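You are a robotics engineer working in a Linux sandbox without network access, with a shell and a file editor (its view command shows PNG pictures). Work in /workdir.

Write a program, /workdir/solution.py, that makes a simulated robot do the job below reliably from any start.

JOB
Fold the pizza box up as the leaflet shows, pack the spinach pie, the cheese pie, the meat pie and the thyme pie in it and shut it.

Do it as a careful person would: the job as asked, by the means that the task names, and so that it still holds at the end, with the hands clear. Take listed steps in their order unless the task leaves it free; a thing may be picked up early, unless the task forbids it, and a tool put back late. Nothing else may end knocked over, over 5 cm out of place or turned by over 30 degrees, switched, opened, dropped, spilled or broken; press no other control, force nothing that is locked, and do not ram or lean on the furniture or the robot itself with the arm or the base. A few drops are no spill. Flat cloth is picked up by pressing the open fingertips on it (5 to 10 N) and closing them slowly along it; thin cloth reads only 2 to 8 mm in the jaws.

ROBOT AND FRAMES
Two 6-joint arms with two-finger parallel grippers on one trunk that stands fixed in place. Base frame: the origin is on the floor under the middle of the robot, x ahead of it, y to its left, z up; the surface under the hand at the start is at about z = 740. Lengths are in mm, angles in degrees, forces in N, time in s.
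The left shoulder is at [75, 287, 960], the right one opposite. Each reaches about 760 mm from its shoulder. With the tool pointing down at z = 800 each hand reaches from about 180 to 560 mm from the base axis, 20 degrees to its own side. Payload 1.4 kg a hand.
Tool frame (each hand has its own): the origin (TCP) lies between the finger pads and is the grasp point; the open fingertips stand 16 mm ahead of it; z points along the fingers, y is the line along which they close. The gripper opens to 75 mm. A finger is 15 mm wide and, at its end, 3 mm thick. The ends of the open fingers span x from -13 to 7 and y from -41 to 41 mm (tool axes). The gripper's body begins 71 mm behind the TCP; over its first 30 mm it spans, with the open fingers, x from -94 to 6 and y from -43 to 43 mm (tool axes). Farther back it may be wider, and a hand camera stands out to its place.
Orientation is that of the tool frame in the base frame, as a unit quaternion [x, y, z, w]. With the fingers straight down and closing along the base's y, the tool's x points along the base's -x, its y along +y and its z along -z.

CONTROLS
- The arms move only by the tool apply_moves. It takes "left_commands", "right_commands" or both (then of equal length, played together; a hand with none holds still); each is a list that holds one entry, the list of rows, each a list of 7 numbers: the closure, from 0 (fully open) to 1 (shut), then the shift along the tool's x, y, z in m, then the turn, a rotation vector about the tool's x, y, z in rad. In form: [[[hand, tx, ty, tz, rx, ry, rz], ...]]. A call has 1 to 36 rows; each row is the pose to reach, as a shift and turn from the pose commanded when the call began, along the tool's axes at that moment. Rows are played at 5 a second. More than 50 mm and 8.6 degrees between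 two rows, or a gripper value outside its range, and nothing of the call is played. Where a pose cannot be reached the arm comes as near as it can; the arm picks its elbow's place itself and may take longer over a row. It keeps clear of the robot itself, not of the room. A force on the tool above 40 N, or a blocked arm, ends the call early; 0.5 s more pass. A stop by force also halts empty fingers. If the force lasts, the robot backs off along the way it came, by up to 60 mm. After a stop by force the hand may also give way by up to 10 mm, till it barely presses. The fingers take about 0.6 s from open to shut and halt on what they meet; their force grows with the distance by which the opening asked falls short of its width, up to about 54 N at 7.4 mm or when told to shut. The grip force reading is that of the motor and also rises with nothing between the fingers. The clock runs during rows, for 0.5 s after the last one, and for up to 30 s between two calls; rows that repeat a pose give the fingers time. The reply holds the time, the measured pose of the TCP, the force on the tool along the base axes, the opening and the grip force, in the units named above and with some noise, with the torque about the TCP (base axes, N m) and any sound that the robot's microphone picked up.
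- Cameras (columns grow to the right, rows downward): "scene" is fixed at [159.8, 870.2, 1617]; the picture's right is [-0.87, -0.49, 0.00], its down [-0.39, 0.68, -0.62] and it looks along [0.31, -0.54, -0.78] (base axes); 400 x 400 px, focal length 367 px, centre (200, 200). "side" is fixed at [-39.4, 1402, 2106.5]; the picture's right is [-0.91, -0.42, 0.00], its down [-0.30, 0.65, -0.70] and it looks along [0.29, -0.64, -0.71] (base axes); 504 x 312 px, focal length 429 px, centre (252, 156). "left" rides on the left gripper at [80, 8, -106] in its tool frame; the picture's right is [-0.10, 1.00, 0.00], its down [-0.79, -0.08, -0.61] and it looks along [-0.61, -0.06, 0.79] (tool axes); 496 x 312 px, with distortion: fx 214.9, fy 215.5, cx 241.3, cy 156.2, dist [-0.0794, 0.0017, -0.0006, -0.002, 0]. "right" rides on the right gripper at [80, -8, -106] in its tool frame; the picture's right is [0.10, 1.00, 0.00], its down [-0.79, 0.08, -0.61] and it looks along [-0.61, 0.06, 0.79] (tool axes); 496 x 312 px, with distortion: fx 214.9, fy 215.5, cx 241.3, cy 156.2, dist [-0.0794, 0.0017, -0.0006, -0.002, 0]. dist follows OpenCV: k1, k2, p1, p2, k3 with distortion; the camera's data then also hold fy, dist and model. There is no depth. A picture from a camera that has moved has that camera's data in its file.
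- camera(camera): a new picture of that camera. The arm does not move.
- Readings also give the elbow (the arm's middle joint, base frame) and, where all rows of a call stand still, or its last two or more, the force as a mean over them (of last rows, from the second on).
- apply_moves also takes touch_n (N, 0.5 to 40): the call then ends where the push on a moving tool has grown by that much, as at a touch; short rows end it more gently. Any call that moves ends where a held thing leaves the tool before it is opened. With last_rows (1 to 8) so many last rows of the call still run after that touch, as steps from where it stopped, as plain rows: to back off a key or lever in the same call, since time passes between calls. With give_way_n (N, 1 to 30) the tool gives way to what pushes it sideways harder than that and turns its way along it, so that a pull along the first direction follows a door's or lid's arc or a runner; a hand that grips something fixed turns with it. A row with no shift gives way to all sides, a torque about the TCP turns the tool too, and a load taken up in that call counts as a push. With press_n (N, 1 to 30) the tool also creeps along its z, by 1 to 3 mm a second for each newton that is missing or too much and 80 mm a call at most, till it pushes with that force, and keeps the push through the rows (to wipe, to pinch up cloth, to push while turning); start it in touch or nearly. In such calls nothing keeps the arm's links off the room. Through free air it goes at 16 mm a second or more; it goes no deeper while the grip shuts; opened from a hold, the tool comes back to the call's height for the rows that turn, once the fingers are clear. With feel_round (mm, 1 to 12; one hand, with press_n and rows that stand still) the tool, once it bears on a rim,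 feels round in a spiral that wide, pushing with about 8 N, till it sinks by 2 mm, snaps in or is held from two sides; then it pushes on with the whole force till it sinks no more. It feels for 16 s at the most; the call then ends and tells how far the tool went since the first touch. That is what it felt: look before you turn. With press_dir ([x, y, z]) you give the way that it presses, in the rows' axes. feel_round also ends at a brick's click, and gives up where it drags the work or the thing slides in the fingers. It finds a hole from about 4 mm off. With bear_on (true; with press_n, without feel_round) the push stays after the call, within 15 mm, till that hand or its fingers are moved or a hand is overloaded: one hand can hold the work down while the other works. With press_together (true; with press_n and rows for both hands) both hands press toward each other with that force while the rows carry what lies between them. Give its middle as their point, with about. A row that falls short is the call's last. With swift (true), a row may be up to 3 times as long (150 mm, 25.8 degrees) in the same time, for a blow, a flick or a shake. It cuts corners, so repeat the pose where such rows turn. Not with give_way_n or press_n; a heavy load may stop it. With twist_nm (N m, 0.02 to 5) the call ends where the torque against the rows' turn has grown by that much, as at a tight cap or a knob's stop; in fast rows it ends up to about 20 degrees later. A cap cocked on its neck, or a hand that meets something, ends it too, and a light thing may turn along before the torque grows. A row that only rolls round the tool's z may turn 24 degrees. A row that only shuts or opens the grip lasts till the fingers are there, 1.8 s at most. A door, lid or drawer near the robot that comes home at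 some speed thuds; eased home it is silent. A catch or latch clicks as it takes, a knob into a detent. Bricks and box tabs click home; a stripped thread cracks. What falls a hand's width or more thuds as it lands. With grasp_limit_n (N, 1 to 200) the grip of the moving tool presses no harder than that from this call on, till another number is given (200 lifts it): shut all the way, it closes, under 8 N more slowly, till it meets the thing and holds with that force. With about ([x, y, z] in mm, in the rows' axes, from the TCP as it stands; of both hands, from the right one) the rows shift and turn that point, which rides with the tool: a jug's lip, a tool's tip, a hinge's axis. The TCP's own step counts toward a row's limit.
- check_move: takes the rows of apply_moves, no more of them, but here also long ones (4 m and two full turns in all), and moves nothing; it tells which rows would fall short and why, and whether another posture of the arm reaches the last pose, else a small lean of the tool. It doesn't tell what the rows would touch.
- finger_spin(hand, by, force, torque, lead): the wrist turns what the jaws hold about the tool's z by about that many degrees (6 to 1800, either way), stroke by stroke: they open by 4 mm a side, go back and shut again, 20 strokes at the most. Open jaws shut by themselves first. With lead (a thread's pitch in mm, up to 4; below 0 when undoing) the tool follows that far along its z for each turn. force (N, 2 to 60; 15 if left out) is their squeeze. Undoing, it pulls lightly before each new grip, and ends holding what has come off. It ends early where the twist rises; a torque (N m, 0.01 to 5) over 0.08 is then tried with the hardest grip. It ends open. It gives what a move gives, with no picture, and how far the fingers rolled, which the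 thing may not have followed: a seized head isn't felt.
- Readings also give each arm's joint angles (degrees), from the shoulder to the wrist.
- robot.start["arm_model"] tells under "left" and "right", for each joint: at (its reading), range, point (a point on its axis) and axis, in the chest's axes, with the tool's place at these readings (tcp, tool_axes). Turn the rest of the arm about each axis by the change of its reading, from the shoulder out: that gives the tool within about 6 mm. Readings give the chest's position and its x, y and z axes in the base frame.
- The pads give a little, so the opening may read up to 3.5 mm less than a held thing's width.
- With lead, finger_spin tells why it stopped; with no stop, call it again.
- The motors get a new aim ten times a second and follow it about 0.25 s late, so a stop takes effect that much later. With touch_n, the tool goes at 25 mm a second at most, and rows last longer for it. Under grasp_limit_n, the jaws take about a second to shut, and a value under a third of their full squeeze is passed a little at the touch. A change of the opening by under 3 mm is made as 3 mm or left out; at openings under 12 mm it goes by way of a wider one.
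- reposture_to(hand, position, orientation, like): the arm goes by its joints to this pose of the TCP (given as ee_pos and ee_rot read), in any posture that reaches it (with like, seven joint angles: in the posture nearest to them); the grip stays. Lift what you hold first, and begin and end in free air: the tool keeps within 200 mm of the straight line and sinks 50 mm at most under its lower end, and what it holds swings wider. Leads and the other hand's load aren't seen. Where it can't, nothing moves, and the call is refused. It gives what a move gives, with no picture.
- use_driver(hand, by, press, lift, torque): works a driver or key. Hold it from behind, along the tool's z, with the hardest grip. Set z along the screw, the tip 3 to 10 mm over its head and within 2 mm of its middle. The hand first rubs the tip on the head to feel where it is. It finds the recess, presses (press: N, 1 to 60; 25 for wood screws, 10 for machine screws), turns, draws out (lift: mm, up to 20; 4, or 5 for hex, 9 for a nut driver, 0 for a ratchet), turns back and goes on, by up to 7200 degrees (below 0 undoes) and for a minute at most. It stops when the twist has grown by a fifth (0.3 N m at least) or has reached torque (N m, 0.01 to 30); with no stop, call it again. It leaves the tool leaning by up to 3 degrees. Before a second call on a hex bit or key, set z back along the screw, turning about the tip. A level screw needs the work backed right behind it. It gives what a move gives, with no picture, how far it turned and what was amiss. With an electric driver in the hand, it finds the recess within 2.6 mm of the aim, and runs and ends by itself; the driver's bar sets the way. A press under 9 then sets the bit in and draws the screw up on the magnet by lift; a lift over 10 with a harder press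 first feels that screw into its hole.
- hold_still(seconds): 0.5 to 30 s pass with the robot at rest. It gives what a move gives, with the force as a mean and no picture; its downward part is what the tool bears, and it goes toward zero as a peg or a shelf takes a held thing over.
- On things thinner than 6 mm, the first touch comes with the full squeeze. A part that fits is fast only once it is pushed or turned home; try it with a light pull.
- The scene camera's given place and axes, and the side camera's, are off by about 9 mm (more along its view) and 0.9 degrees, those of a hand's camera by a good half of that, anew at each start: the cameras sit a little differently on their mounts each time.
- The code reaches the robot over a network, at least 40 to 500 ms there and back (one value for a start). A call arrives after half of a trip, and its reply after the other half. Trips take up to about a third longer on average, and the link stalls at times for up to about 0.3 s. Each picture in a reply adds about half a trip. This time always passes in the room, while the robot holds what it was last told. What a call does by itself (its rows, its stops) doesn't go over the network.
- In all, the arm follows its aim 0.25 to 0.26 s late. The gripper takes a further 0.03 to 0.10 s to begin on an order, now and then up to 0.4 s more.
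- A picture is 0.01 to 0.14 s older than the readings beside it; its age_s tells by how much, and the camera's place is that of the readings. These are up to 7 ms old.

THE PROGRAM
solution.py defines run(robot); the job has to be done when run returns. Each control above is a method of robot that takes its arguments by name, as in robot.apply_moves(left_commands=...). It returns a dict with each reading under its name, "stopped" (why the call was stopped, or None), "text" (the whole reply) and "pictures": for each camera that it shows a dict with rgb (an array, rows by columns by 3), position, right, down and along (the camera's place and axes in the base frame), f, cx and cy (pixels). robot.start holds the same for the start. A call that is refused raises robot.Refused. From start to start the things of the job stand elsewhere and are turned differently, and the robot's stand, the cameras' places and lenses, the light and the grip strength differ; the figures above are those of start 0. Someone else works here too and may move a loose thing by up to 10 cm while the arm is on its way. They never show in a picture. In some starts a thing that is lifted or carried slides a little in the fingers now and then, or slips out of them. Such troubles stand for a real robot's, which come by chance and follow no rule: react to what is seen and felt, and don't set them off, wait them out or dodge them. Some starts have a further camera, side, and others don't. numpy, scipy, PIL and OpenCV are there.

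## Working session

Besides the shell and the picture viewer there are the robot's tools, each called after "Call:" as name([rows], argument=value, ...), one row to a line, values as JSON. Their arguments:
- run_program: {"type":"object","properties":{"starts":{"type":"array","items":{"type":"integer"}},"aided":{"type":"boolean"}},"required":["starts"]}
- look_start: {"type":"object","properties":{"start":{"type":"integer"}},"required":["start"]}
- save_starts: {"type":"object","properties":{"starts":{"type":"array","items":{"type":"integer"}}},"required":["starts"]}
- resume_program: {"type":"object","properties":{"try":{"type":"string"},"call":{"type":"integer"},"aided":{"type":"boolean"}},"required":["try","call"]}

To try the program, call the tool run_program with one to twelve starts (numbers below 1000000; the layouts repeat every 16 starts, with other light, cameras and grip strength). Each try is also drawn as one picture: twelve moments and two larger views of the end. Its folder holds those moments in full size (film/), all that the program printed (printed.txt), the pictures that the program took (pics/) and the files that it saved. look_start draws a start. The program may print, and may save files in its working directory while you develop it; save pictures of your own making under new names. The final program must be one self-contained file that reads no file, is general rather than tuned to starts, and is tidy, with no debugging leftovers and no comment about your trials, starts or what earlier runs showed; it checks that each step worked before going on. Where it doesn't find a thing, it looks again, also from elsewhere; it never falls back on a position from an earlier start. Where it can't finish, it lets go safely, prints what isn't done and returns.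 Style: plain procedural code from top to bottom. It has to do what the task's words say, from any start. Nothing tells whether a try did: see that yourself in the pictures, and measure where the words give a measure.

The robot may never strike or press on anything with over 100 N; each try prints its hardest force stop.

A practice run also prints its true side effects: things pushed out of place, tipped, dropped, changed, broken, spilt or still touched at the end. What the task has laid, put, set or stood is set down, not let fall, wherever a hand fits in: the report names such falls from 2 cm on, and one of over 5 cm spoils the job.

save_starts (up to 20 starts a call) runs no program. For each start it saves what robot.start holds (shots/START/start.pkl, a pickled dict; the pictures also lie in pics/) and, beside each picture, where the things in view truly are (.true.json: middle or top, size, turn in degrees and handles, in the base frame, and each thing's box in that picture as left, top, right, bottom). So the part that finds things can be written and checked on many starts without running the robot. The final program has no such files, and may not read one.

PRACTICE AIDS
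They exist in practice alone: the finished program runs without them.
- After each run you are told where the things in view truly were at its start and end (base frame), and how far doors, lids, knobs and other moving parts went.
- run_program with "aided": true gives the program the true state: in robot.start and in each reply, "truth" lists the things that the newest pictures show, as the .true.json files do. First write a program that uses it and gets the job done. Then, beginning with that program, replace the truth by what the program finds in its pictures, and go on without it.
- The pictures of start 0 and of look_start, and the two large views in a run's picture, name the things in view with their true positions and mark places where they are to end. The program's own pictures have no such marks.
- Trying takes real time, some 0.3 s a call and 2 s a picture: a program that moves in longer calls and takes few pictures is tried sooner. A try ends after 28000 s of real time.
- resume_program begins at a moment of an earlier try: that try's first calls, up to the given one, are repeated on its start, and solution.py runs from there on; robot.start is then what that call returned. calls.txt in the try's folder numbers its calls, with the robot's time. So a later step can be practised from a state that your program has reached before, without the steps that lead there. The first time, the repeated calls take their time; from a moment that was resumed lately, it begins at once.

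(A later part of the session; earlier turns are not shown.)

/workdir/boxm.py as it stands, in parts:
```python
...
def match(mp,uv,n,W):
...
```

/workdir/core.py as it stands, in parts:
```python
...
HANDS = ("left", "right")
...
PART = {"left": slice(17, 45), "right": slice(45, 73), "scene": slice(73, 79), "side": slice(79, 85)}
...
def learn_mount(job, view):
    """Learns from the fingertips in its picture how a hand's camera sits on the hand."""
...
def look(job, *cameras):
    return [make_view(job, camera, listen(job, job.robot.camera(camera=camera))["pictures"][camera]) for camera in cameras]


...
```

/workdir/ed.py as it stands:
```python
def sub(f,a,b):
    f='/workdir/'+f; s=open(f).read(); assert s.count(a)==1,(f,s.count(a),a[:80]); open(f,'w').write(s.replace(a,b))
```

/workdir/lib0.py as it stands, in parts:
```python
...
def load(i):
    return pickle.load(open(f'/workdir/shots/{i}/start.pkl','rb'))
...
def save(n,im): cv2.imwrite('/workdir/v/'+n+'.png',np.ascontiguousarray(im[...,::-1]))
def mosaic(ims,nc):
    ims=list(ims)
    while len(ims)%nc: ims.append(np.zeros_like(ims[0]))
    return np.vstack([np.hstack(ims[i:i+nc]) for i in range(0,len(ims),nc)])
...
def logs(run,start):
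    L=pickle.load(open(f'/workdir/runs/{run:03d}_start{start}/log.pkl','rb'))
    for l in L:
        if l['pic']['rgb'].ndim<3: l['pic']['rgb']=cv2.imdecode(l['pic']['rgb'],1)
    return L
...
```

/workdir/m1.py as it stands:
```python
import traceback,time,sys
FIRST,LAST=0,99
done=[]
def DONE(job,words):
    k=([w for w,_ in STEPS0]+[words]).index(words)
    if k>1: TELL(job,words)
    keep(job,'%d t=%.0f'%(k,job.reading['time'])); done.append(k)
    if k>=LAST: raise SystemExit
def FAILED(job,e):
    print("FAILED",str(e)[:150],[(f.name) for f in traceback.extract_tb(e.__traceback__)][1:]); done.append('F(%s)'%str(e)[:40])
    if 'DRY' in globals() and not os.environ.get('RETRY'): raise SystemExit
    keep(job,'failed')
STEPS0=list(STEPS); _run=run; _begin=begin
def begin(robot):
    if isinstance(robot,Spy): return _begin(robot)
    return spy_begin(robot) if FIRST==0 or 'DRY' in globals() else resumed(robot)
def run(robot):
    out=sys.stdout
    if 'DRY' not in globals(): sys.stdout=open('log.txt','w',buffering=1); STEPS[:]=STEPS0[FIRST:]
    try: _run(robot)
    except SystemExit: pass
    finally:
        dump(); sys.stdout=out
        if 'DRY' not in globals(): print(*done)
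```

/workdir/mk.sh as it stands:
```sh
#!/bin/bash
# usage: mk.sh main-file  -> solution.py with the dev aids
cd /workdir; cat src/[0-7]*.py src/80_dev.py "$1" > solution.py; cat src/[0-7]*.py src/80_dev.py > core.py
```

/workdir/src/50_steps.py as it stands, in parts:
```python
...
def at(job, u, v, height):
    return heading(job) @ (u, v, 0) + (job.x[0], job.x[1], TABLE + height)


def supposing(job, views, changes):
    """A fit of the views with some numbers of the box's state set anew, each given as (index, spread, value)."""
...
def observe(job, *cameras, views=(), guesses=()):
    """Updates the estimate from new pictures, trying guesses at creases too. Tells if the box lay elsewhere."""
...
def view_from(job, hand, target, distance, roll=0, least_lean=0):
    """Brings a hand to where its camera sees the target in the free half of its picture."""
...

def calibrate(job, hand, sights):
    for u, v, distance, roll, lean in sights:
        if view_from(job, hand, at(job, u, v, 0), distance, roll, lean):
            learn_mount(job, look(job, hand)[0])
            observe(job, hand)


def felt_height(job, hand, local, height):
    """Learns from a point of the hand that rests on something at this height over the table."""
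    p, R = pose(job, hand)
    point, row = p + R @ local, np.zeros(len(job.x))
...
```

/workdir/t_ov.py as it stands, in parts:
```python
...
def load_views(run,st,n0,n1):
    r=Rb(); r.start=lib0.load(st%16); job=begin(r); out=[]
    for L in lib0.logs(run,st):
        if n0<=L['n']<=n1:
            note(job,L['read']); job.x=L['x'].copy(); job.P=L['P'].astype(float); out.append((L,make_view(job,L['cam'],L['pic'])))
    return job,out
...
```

View /workdir/v/a.png

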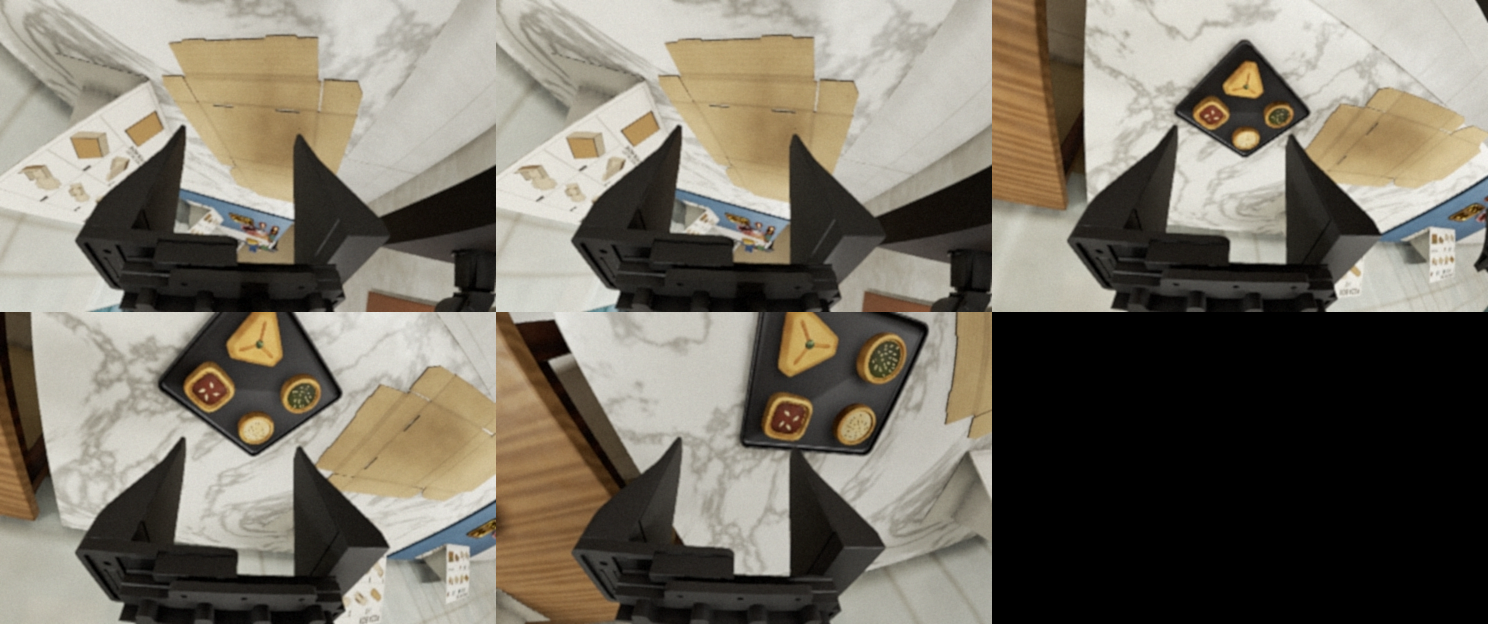

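```bash
cd /workdir; sed -n 105,250p src/30_see.py; ./mk.sh m1.py; python3 t_ov.py 58 47 31 37
```

```text
def seen_edges(job, view, frames):
    """Points of the box's outline against its background, with their pixels and outward normals."""
    k = EDGE_PANEL
    points = placed(frames, k, EDGE_POINT)
    way = np.einsum("nij,nj->ni", frames[0][k], EDGE_WAY)
    face = frames[0][k][:, :, 2]
    out = unit(cross(points - view.eye, way))
    out *= np.sign((out * cross(way, face)).sum(1))[:, None]
    points = points + HALF_CARD * face * np.sign((out * face).sum(1))[:, None]
    pixels, depth = project(view, points)
    height, width = view.tan.shape
    ok = (depth > 40) & (pixels > 3).all(1) & (pixels < (width - 4, height - 4)).all(1)
    for gap in (1.0, 6.0):
        ok[ok] = np.isinf(first_card(frames, view.eye, points[ok] + gap * out[ok])[0])
    ok[ok] = ~behind_arms(job, view, points[ok])
    ok &= ~behind_fingers(view, pixels[:, None])[:, 0]
    k, points, way, out, pixels = k[ok], points[ok], way[ok], out[ok], pixels[ok]
    normals = unit((project(view, points + way)[0] - pixels)[:, ::-1] * (1, -1))
    normals *= np.sign(((project(view, points + out)[0] - pixels) * normals).sum(1))[:, None]
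    return k, points, pixels, normals


def find_edges(view, pixels, normals, reach):
    """How far along each normal the card's colour ends, and whether it is seen to."""
    steps = np.arange(-np.max(reach) - 3, np.max(reach) + 3.01, 0.5)
    line = pixels[:, None] + steps[None, :, None] * normals[:, None]
    tan, light = sample(view.tan, line), sample(view.light, line)
    fall = np.nan_to_num(tan[:, :-12] + tan[:, 2:-10] - tan[:, 12:] - tan[:, 10:-2]) / 2
    fall[~(np.minimum(light[:, :-12], light[:, 12:]) > 65) | (np.abs(steps[6:-6]) > reach[:, None])] = 0
    best, rows = np.argmax(np.minimum(fall, 0.16 + 0.1 * fall) - 0.04 * np.abs(steps[6:-6]) / reach[:, None], 1), np.arange(len(fall))
    part = tan[rows[:, None], best[:, None] + np.arange(13)]
    share = np.clip((part - part[:, -1:]) / (part[:, :1] - part[:, -1:] + 1e-6), 0, 1)
    shift = steps[best] + (share.sum(1) - 0.5) * 0.5
    return np.nan_to_num(shift), (fall[rows, best] > 0.09) & np.isfinite(shift)


def fit_views(job, views, reaches=(24, 24, 16, 10, 6, 4, 3, 3)):
    """Fits the estimate to the box's edges in these views. Gives it, its covariance and the share of edges met."""
    size, extra = len(job.x), 6 * len(views)
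    prior = np.r_[job.x, np.zeros(extra)]
    P = np.diag(np.r_[np.zeros(size), np.tile(PICTURE_SPREAD ** 2, len(views))])
    P[:size, :size] = job.P
    known = np.linalg.inv(P)
    x, fitted = prior.copy(), P
    for reach in reaches:
        frames, blocks = panel_frames(x[BOX]), []
        for i, view in enumerate(views):
            own = slice(size + 6 * i, size + 6 * i + 6)
            aim_view(job, view, x[:size], x[own])
            panel, points, pixels, normals = seen_edges(job, view, frames)
            if not len(panel):
                continue
            slopes = pixel_slopes(view, points, normals)
            J = np.zeros((len(panel), len(x)))
            J[:, own] = camera_rows(view, points, slopes)
            J[:, :size] = J[:, own] @ camera_effects(job, view, x[:size])
            J[:, BOX] = box_rows(frames, panel, points, slopes)
            window = np.clip(3 * np.sqrt(((J @ P) * J).sum(1)), 3, reach)
            shift, found = find_edges(view, pixels, normals, window)
            noise = np.hypot(0.4, 0.5 * np.linalg.norm(slopes, axis=1))
            lit = (sample(view.light, pixels[:, None] + np.array([[-3], [3]]) * normals[:, None]) > 65).all(1)
            blocks.append((J, shift, found, np.maximum(noise, window / 6), panel, lit))
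        if not blocks:
            return job.x, job.P, np.zeros((len(NAMES), 2))
        J, shift, found, noise, panel, lit = (np.concatenate(part) for part in zip(*blocks))
        step = np.zeros(len(x))
        for _ in range(6):
            weight = found / (noise ** 2 + (shift - J @ step) ** 2 / 2) / 6
            info = known + J.T @ (J * weight[:, None])
            step = np.linalg.solve(info, J.T @ (weight * shift) + known @ (prior - x))
        x, fitted = x + step, np.linalg.inv(info)
    met = found & (np.abs(shift - J @ step) < 2.5 * noise)
    counts = np.c_[np.bincount(panel, met, len(NAMES)), np.bincount(panel, lit | met, len(NAMES))]
    for i, view in enumerate(views):
        aim_view(job, view, x[:size], x[size + 6 * i:size + 6 * i + 6])
    return x[:size], fitted[:size, :size], counts


def card_covered(job, view, box):
    """How many more of the pixels that the box would cover in a view have the card's colour than have not."""
    points = placed(panel_frames(box), EDGE_PANEL, EDGE_POINT)
    pixels, depth = project(view, points)
    shape = np.zeros(view.light.shape, np.uint8)
    for k in np.unique(EDGE_PANEL[depth > 20]):
        outline = np.round(8 * pixels[(EDGE_PANEL == k) & (depth > 20)]).astype(np.int32)
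        cv2.fillPoly(shape, [outline], 1, shift=3)
    rgb = view.rgb[shape > 0] / view.white
    return (card_colour(np.log((rgb[:, 0] + 0.05) / (rgb[:, 2] + 0.05))) * (rgb.max(1) > 0.25)).sum()


def card_colour(warmth):
    return np.clip((warmth - 0.24) / 0.1, -1, 1)


def measure(job, rows, misses, noise):
    """Takes linear measurements into the estimate."""
    rows = np.atleast_2d(rows)
    gain = job.P @ rows.T @ np.linalg.inv(rows @ job.P @ rows.T + np.diag(np.ones(len(rows)) * noise ** 2))
    job.x = job.x + gain @ np.atleast_1d(misses)
    job.P = job.P - gain @ rows @ job.P
    job.P = (job.P + job.P.T) / 2


def fingertip_pixels(view):
    """The ends of the two open fingers in a hand's picture, or None where they don't stand out."""
    tips = []
    for left, right in ((140, 215), (265, 345)):
        light = cv2.resize(view.light[95:200, left:right], None, fx=4, fy=4, interpolation=cv2.INTER_LINEAR)
        level, dark = np.percentile(light[:240], 70), np.percentile(light[320:], 25)
        for _ in range(2):
            labels = cv2.connectedComponents((light < min((level + dark) / 2, dark + 60)).astype(np.uint8))[1]
            if not labels[340:].any():
                return None
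            finger = labels == np.bincount(labels[340:][labels[340:] > 0]).argmax()
            top = np.nonzero(finger.any(1))[0][0]
            if not 16 <= top < 300 or not 12 < finger[top + 6].sum() < 32 or not 40 < finger[top + 60].sum() < 100:
                return None
            column = np.nonzero(finger[top + 6])[0].mean()
            level = np.median(light[top - 16:top - 8, max(int(column) - 12, 0):int(column) + 12])
        tips.append(((column + 0.5) / 4 - 0.5 + left, top / 4 - 0.5 + 95))
    return np.array(tips) if 100 < tips[1][0] - tips[0][0] < 142 else None


def learn_mount(job, view):
    """Learns from the fingertips in its picture how a hand's camera sits on the hand."""
    tips = fingertip_pixels(view) if view.opening[view.camera] > 74 else None
    if tips is None:
        return False
    aim_view(job, view, job.x)
    points = np.repeat(TIP_CORNER @ view.tool_R.T + view.tool_p, 2, 0)
    normals = np.tile(np.eye(2), (2, 1))
    rows = np.zeros((4, len(job.x)))
    rows[:, PART[view.camera]][:, MOUNT] = \
        camera_rows(view, points, pixel_slopes(view, points, normals)) @ np.kron(np.eye(2), view.tool_R)
    measure(job, rows, (tips - project(view, points[::2])[0]).ravel(), 0.6)
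    return True


def loosen(job, index, spread, value=None):
    """Lets a number of the box's state be less sure, or sets it anew."""
    if value is not None:
        job.x[index] = value
        job.P[index, :] = job.P[:, index] = 0
    job.P[index, index] += spread ** 2


[(31, 'right'), (32, 'scene'), (33, 'side'), (36, 'right'), (37, 'right')]
[446.6 299.4   9.4]  0.6767842493847416 78000.6875
```

View /workdir/v/ov.png

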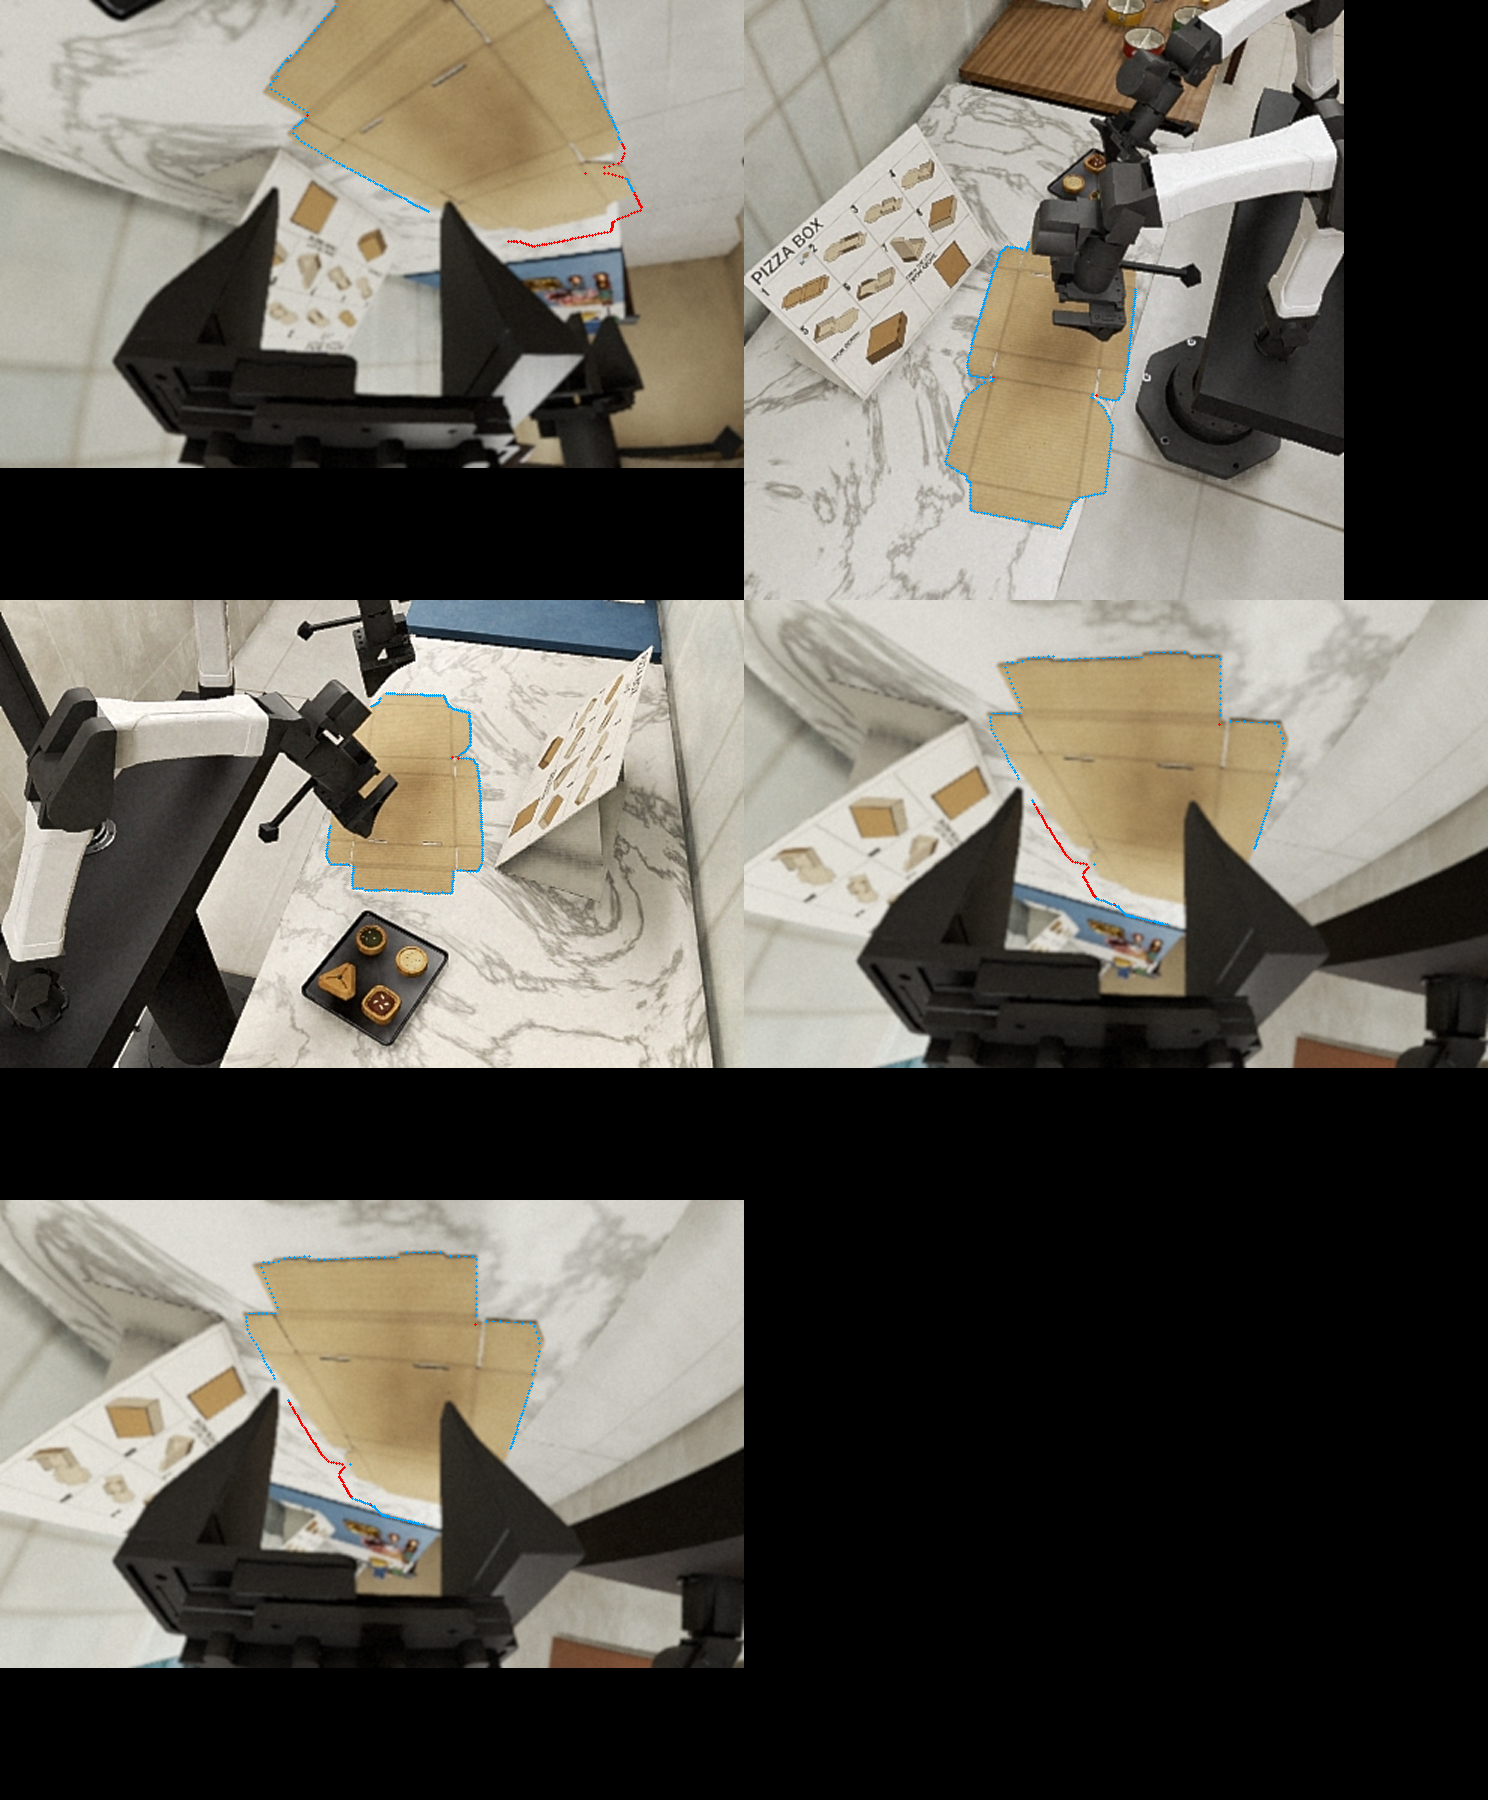

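```bash
cd /workdir; sed -n 1,62p src/10_arm.py | grep -v "^$" | head -60; python3 - <<'EOF'
import pickle,glob,numpy as np
np.set_printoptions(precision=1,suppress=True,linewidth=200)
X=[]
for d in sorted(glob.glob('runs/05[358]_start*')):
    f=sorted(glob.glob(d+'/state_*.pkl'),key=lambda s:int(s.split('_')[-1][:-4]))[-1]
    s=pickle.load(open(f,'rb'))
    if s['n']>600: X+= [s['x'][17:45],s['x'][45:73]]
X=np.array(X); print(len(X)); print(X.mean(0)); print(X.std(0)); print(np.abs(X-X.mean(0)).max(0))
EOF
```

```text
# ---------------------------------------------------------------- the arms
JOINTS = [0, 1, 3, 4, 5, 6]
LINK_MASS = np.array([1.2, 0.8, 0.45, 0.4, 0.7])
# How an arm differs from its readings: joint offsets, joint scale, sag per N m,
# place and lean of its foot, place and lean of its camera.
OFFSET, SCALE, SAG, FOOT, MOUNT = slice(0, 6), slice(6, 12), slice(12, 16), slice(16, 22), slice(22, 28)
ARM_MEAN = np.r_[np.zeros(12), 0.0, 0.4, 0.6, 0.3, np.zeros(12)]
ARM_SPREAD = np.r_[[2.0] * 3, [3.0] * 3, [1.0] * 6, 0.2, 0.4, 0.6, 0.6, 9, 7, 4, 1, 1.2, 1, 4, 4, 4, 0.5, 0.5, 0.5]
MID_JOINTS = np.array([0, 20, 90, 60, 90, 0])
def make_arm(start, hand):
    model = start["arm_model"][hand]
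    chest, axes = np.array(start["chest position"]), np.array(start["chest axes"]).T
    return SimpleNamespace(
        at=np.array(model["at"])[JOINTS], range=np.array(model["range"])[JOINTS],
        points=np.array(model["point"])[JOINTS] @ axes.T + chest,
        axes=unit(np.array(model["axis"])[JOINTS] @ axes.T), tcp=axes @ model["tcp"] + chest,
        R=Rotation.from_matrix(axes @ np.array(model["tool_axes"]).T).as_matrix())
def forward(arm, q):
    """The tool's place and axes, and each joint's place and axis, at these joint angles."""
    R, t = np.eye(3), np.zeros(3)
    points, axes = np.empty((6, 3)), np.empty((6, 3))
    for i in range(6):
        points[i], axes[i] = R @ arm.points[i] + t, R @ arm.axes[i]
        R = R @ turn(arm.axes[i], q[i] - arm.at[i])
        t = points[i] - R @ arm.points[i]
    return R @ arm.tcp + t, R @ arm.R, points, axes
def weight_torques(p, R, points, axes):
    centres = np.vstack([(points[1:4] + points[2:5]) / 2, points[5], p + R @ [-40, 0, -80]])
    arms = [LINK_MASS[j - 1:] @ (centres[j - 1:] - points[j]) for j in range(1, 5)]
    return 9.81e-3 * (cross(np.array(arms), -UP) * axes[1:5]).sum(1)
def true_forward(arm, errors, q):
    """Where the tool truly is when the joints read q."""
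    sag = np.r_[0, errors[SAG] * weight_torques(*forward(arm, q)), 0]
    p, R, points, axes = forward(arm, q + errors[OFFSET] + errors[SCALE] * (q - MID_JOINTS) / 100 + sag)
    lean, foot = from_vector(errors[FOOT][3:]), arm.points[0]
    shift = foot + errors[FOOT][:3] - lean @ foot
    return lean @ p + shift, lean @ R, points @ lean.T + shift, axes @ lean.T
def error_effects(arm, errors, q, point):
    """Shift (mm) and turn (degrees) of a point on the tool for a unit of each of the arm's errors."""
    p, R, points, axes = true_forward(arm, errors, q)
    joint = np.vstack([np.radians(cross(axes, point - points)).T, axes.T])
    foot = np.eye(6)
    foot[:3, 3:] = np.radians(cross(np.eye(3), point - arm.points[0])).T
    return np.hstack([joint, joint * (q - MID_JOINTS) / 100, joint[:, 1:5] * weight_torques(p, R, points, axes),
                      foot, np.zeros((6, 6))])
def inverse(arm, errors, p, R, q):
    """Joint readings that bring the tool truly to a pose, and how far they fall short of it."""
    for _ in range(40):
        now, axes_now, points, axes = true_forward(arm, errors, q)
54
[ 0.1  0.5 -0.1 -0.1  0.1 -0.1 -0.1 -0.2  0.   0.2  0.1 -0.3  0.   0.1  0.3  0.4 -0.3 -2.6  0.4 -0.2 -0.7 -0.1  1.5  0.5  0.8 -0.  -0.4 -0.1]
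[0.4 1.  0.6 2.3 1.5 2.3 0.3 0.4 0.5 0.4 0.4 0.2 0.1 0.1 0.2 0.2 8.3 3.6 1.7 0.2 0.3 0.2 3.6 3.1 5.1 0.3 0.3 0.3]
[ 0.9  1.9  1.3  5.1  4.2  7.1  0.7  1.2  1.1  1.2  1.   0.6  0.1  0.3  0.6  0.4 24.3  8.1  3.7  0.6  0.6  0.6  9.1  7.8 15.7  0.8  0.8  0.8]
```

```bash
cd /workdir; python3 - <<'EOF'
from ed import sub
sub('src/50_steps.py','''def calibrate(job, hand, sights):
    for u, v, distance, roll, lean in sights:
        if view_from(job, hand, at(job, u, v, 0), distance, roll, lean):
            learn_mount(job, look(job, hand)[0])
            observe(job, hand)
''','''def calibrate(job, hand, sights):
    """Learns how an arm truly stands by looking at the box, with several guesses at its wrist while that is unsure."""
    pitch, yaw = PART[hand].start + 3, PART[hand].start + 4
    for u, v, distance, roll, lean in sights:
        if view_from(job, hand, at(job, u, v, 0), distance, roll, lean):
            views = look(job, hand)
            learn_mount(job, views[0])
            guesses = [[(pitch, 3, a), (yaw, 3, b)] for a in (-6, 0, 6) for b in (-5, 0, 5)]
            observe(job, views=views, guesses=guesses if job.P[yaw, yaw] > 2.5 ** 2 else ())
''')
EOF
./mk.sh m1.py; cat > t_cal.py <<'EOF'
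from core import *
import lib0,sys,glob,t_ov,core,time
core.LOGP=lambda *a,**k:None
for d in sys.argv[1:]:
    run,st=map(int,d.split('_'))
    job,V=t_ov.load_views(run,st,0,45)
    for hand in HANDS:
        S=[(L,v) for L,v in V if L['cam']==hand]
        L,v=S[0]; job.x=L['x'].copy(); job.P=L['P'].astype(float); ok=learn_mount(job,v)
        p=PART[hand].start+3; t=time.time()
        fits=[supposing(job,[v],g) for g in [[]]+[[(p,3,a),(p+1,3,b)] for a in(-6,0,6) for b in(-5,0,5)]]
        b=max(fits,key=lambda f:f.merit)
        print(d,hand,ok,'%.1f'%job.P[p+1,p+1]**.5,'%.2f -> %.2f'%(fits[0].share,b.share),int(b.merit-fits[0].merit),b.x[p:p+3],'%.1f %.1fs'%(b.P[p+1,p+1]**.5,time.time()-t))
EOF
python3 t_cal.py 58_47 58_35 58_43 58_33
```

```text
58_47 left True 3.0 0.99 -> 0.99 0 [-0.5 -1.   2.4] 1.1 0.7s
58_47 right True 3.0 0.46 -> 1.00 3552 [-3.  -0.9  0.9] 1.3 0.8s
58_35 left True 3.0 0.99 -> 0.99 0 [ 1.  -2.2  4.4] 1.1 0.8s
58_35 right True 3.0 0.99 -> 0.99 0 [-1.6  0.9  0.8] 1.2 0.8s
58_43 left False 3.0 0.99 -> 0.99 0 [-1.2 -2.1 -0.9] 1.1 0.8s
58_43 right True 3.0 0.99 -> 0.99 0 [1.5 1.  1.9] 1.2 0.9s
58_33 left True 3.0 0.99 -> 0.99 0 [ 0.3 -1.1  0.4] 1.1 0.8s
58_33 right True 3.0 0.98 -> 0.98 0 [-1.8  1.2 -1.8] 1.2 0.8s
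```

```bash
cd /workdir; python3 - <<'EOF'
import re,glob,collections
D=collections.defaultdict(list)
for f in sorted(glob.glob('runs/05[358]_start*/log.txt')+glob.glob('runs/053_start*/printed.txt')):
    name=None
    for l in open(f):
        m=re.match(r'(\w+) take \S+ (\d+)',l)
        if m: name,lean=m[1],m[2]
        m=re.match(r'\s+gripped (\S+) (\S+)',l)
        if m and name: D[name].append('%s/%s(%s)'%(m[1],m[2],lean))
for k,v in D.items(): print(k,' '.join(v))
import pickle
M=pickle.load(open('runs/058_start40/moves.pkl','rb'))
for m in M:
    if 955<m['n']<980: r=m['read']; print(m['n'],r['time'],r['right_ee_pos'],r['right_opening'],r['right_grip_force'],r['right_wrist_force'],m['stop'])
EOF
grep -i -E "broke|dent" runs/058_start40/printed.txt | cut -c1-300; sed -n '/def find_pie/,$p' src/30_see.py
```

```text
spinach 50.9/2.4(28) 50.2/3.6(28) 48.8/4.1(28) 51.1/2.6(28) 49.8/3.2(28) 48.3/4.1(28) 48.6/4.9(28) 49.9/2.9(28) 49.6/3.8(28) 48.3/4.9(28) 48.9/4.4(28) 50.9/2.4(28) 53.2/2.4(28) 50.2/3.8(28)
cheese 45.6/2.3(16) 46.5/2.1(16) 54.1/2.3(16) 51.8/2.6(16) 51.2/2.5(16) 48.8/3.9(16) 50.2/2.6(16) 49.8/2.3(16) 49.8/2.4(16) 50.2/3.0(16) 47.9/4.0(16) 49.8/2.9(16) 49.2/2.6(16) 49.5/2.4(16) 47.2/3.6(16) 48.5/2.4(16) 49.8/2.1(16) 49.5/2.5(16) 49.5/3.3(16) 45.2/2.9(16) 45.9/3.0(16) 42.6/5.2(16) 44.4/3.7(16) 46.3/2.3(16) 46.5/2.1(16) 44.7/2.7(16) 45.2/2.8(16) 43.2/0.1(16) 45.8/1.4(34) 46.2/2.7(16) 45.2/3.4(28)
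meat 43.8/4.4(16) 44.2/3.8(16) 45.5/2.9(16) 45.5/3.2(16) 44.1/3.2(8) 45.2/3.8(16) 46.5/2.8(16) 44.7/3.5(16) 44.5/3.2(16) 44.1/3.8(16) 45.8/2.8(22) 45.1/3.0(16) 44.9/3.1(16) 45.2/3.0(16)
thyme 45.8/2.3(10) 46.4/2.4(10) 44.0/3.8(10) 46.2/2.4(10) 44.1/4.3(10) 45.2/2.9(10) 45.3/2.6(10) 46.4/2.2(10) 42.9/4.9(10) 46.5/2.2(10) 42.2/5.4(22) 43.3/4.8(10) 46.0/2.4(10)
956 1197.3 [363.4, -246.4, 771.7] 67.8 0.1 [0.6, -0.3, 0.7] None
958 1198.5 [363.7, -246.5, 768.7] 67.8 0.1 [0.2, 0.0, 0.2] None
960 1199.7 [366.3, -246.3, 769.0] 67.8 0.1 [0.1, -0.3, 0.4] None
962 1201.5 [369.1, -245.9, 760.0] 67.8 0.0 [-0.1, 0.3, 0.0] None
964 1203.0 [369.1, -245.5, 759.6] 67.8 0.1 [-1.6, 0.2, 4.6] None
966 1204.2 [364.7, -246.8, 760.1] 67.8 0.2 [0.3, 0.0, -0.4] None
968 1205.4 [362.3, -246.3, 761.0] 67.8 0.1 [0.7, -0.3, -0.1] None
970 1206.7 [364.5, -246.4, 762.0] 67.8 0.0 [0.7, -0.3, -0.5] None
972 1211.3 [365.0, -246.2, 763.3] 43.2 0.1 [-1.5, 0.4, 0.5] stopped in row 11 (right hand): the held thing left the tool; the commanded pose is now the measured one
974 1213.6 [363.0, -246.3, 773.6] 43.2 0.9 [-0.9, 0.1, -0.6] None
978 1226.0 [337.0, 152.1, 836.2] 43.2 1.1 [1.1, 0.7, -0.8] None
def find_pie(job, view, name, near, reach, floor):
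    """A pie's likeliest x, y and heading near a point, and how well its shape and filling fit there (1 at best)."""
    outline, period, (foot, top), colour = PIES[name]
    for cell, span in ((2.0, reach), (1.0, 9)):
        plan = from_above(job, view, near - span - 80, near + span + 80, cell, floor)
        warmth = np.where(plan.known, plan.warmth, np.median(plan.warmth[plan.known]) if plan.known.any() else 0)
        warmth = cv2.blur(np.clip(100 * warmth, 0, 255).astype(np.uint8), (3, 3))
        crust = np.minimum((warmth - 16.0 - cv2.medianBlur(warmth, 2 * int(55 / cell) + 1)) / 10,
                           (plan.rgb[..., 0] - plan.rgb[..., 2] - 0.09) / 0.05)
        crust = np.clip(crust, -1, 1) * plan.known
        nearer = PIE_HEIGHT / (view.eye[2] - TABLE - floor - PIE_HEIGHT)
        lean = (near - view.eye[:2]) * nearer
        tint = np.stack([mean_under(plan.rgb[..., k], drawn([rounded([lean], 11)], cell, 80)) for k in range(3)], -1)
        unlike = np.log((tint + 0.05) / np.add(colour, 0.05))
        unlike = np.linalg.norm(unlike - 0.65 * unlike.mean(2, keepdims=True), axis=2)
        unlike = cv2.erode(np.maximum(3 * (unlike - 0.12), 0), disc(3 / cell))
        unlike += 9 * (np.abs(plan.grid - near).max(2) > span)

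        def score_at(R):
            hull = rounded(np.vstack([foot * outline @ R, top * (1 + nearer) * outline @ R + lean]), 0)
            return standing_out(crust, drawn([hull], cell, 80), 8 / cell, 8 / cell) - unlike

        place, score = best_match(plan, np.arange(0, period + 1, 4 * cell), score_at)
        if score < 0:
            break
        near = place[:2]
    return place, score
```

```bash
cd /workdir; ls runs/058_start33/film | tr '\n' ' '; python3 - <<'EOF'
from lib0 import *
L=logs(58,33)
S=[l for l in L if l['n']>1195]
print([(l['n'],l['cam']) for l in S])
ims=[cv2.resize(l['pic']['rgb'],(400,400) if l['cam']=='scene' else (496,312))[:312,:400] for l in S if l['cam'] in('scene','left')]
import glob
f=sorted(glob.glob('runs/058_start33/film/*'))
ims+=[cv2.resize(cv2.imread(x)[...,::-1],(400,312)) for x in f[-2:]]
save('a',mosaic(ims[-6:],3))
EOF
```

```text
00_0s.png 01_63s.png 02_180s.png 03_321s.png 04_501s.png 05_628s.png 06_765s.png 07_962s.png 08_1100s.png 09_1220s.png 10_1463s.png 11_1526s.png [(1203, 'left'), (1204, 'scene'), (1209, 'right'), (1212, 'right'), (1215, 'right'), (1220, 'left'), (1221, 'scene'), (1222, 'side'), (1225, 'right'), (1252, 'right'), (1255, 'right')]
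```

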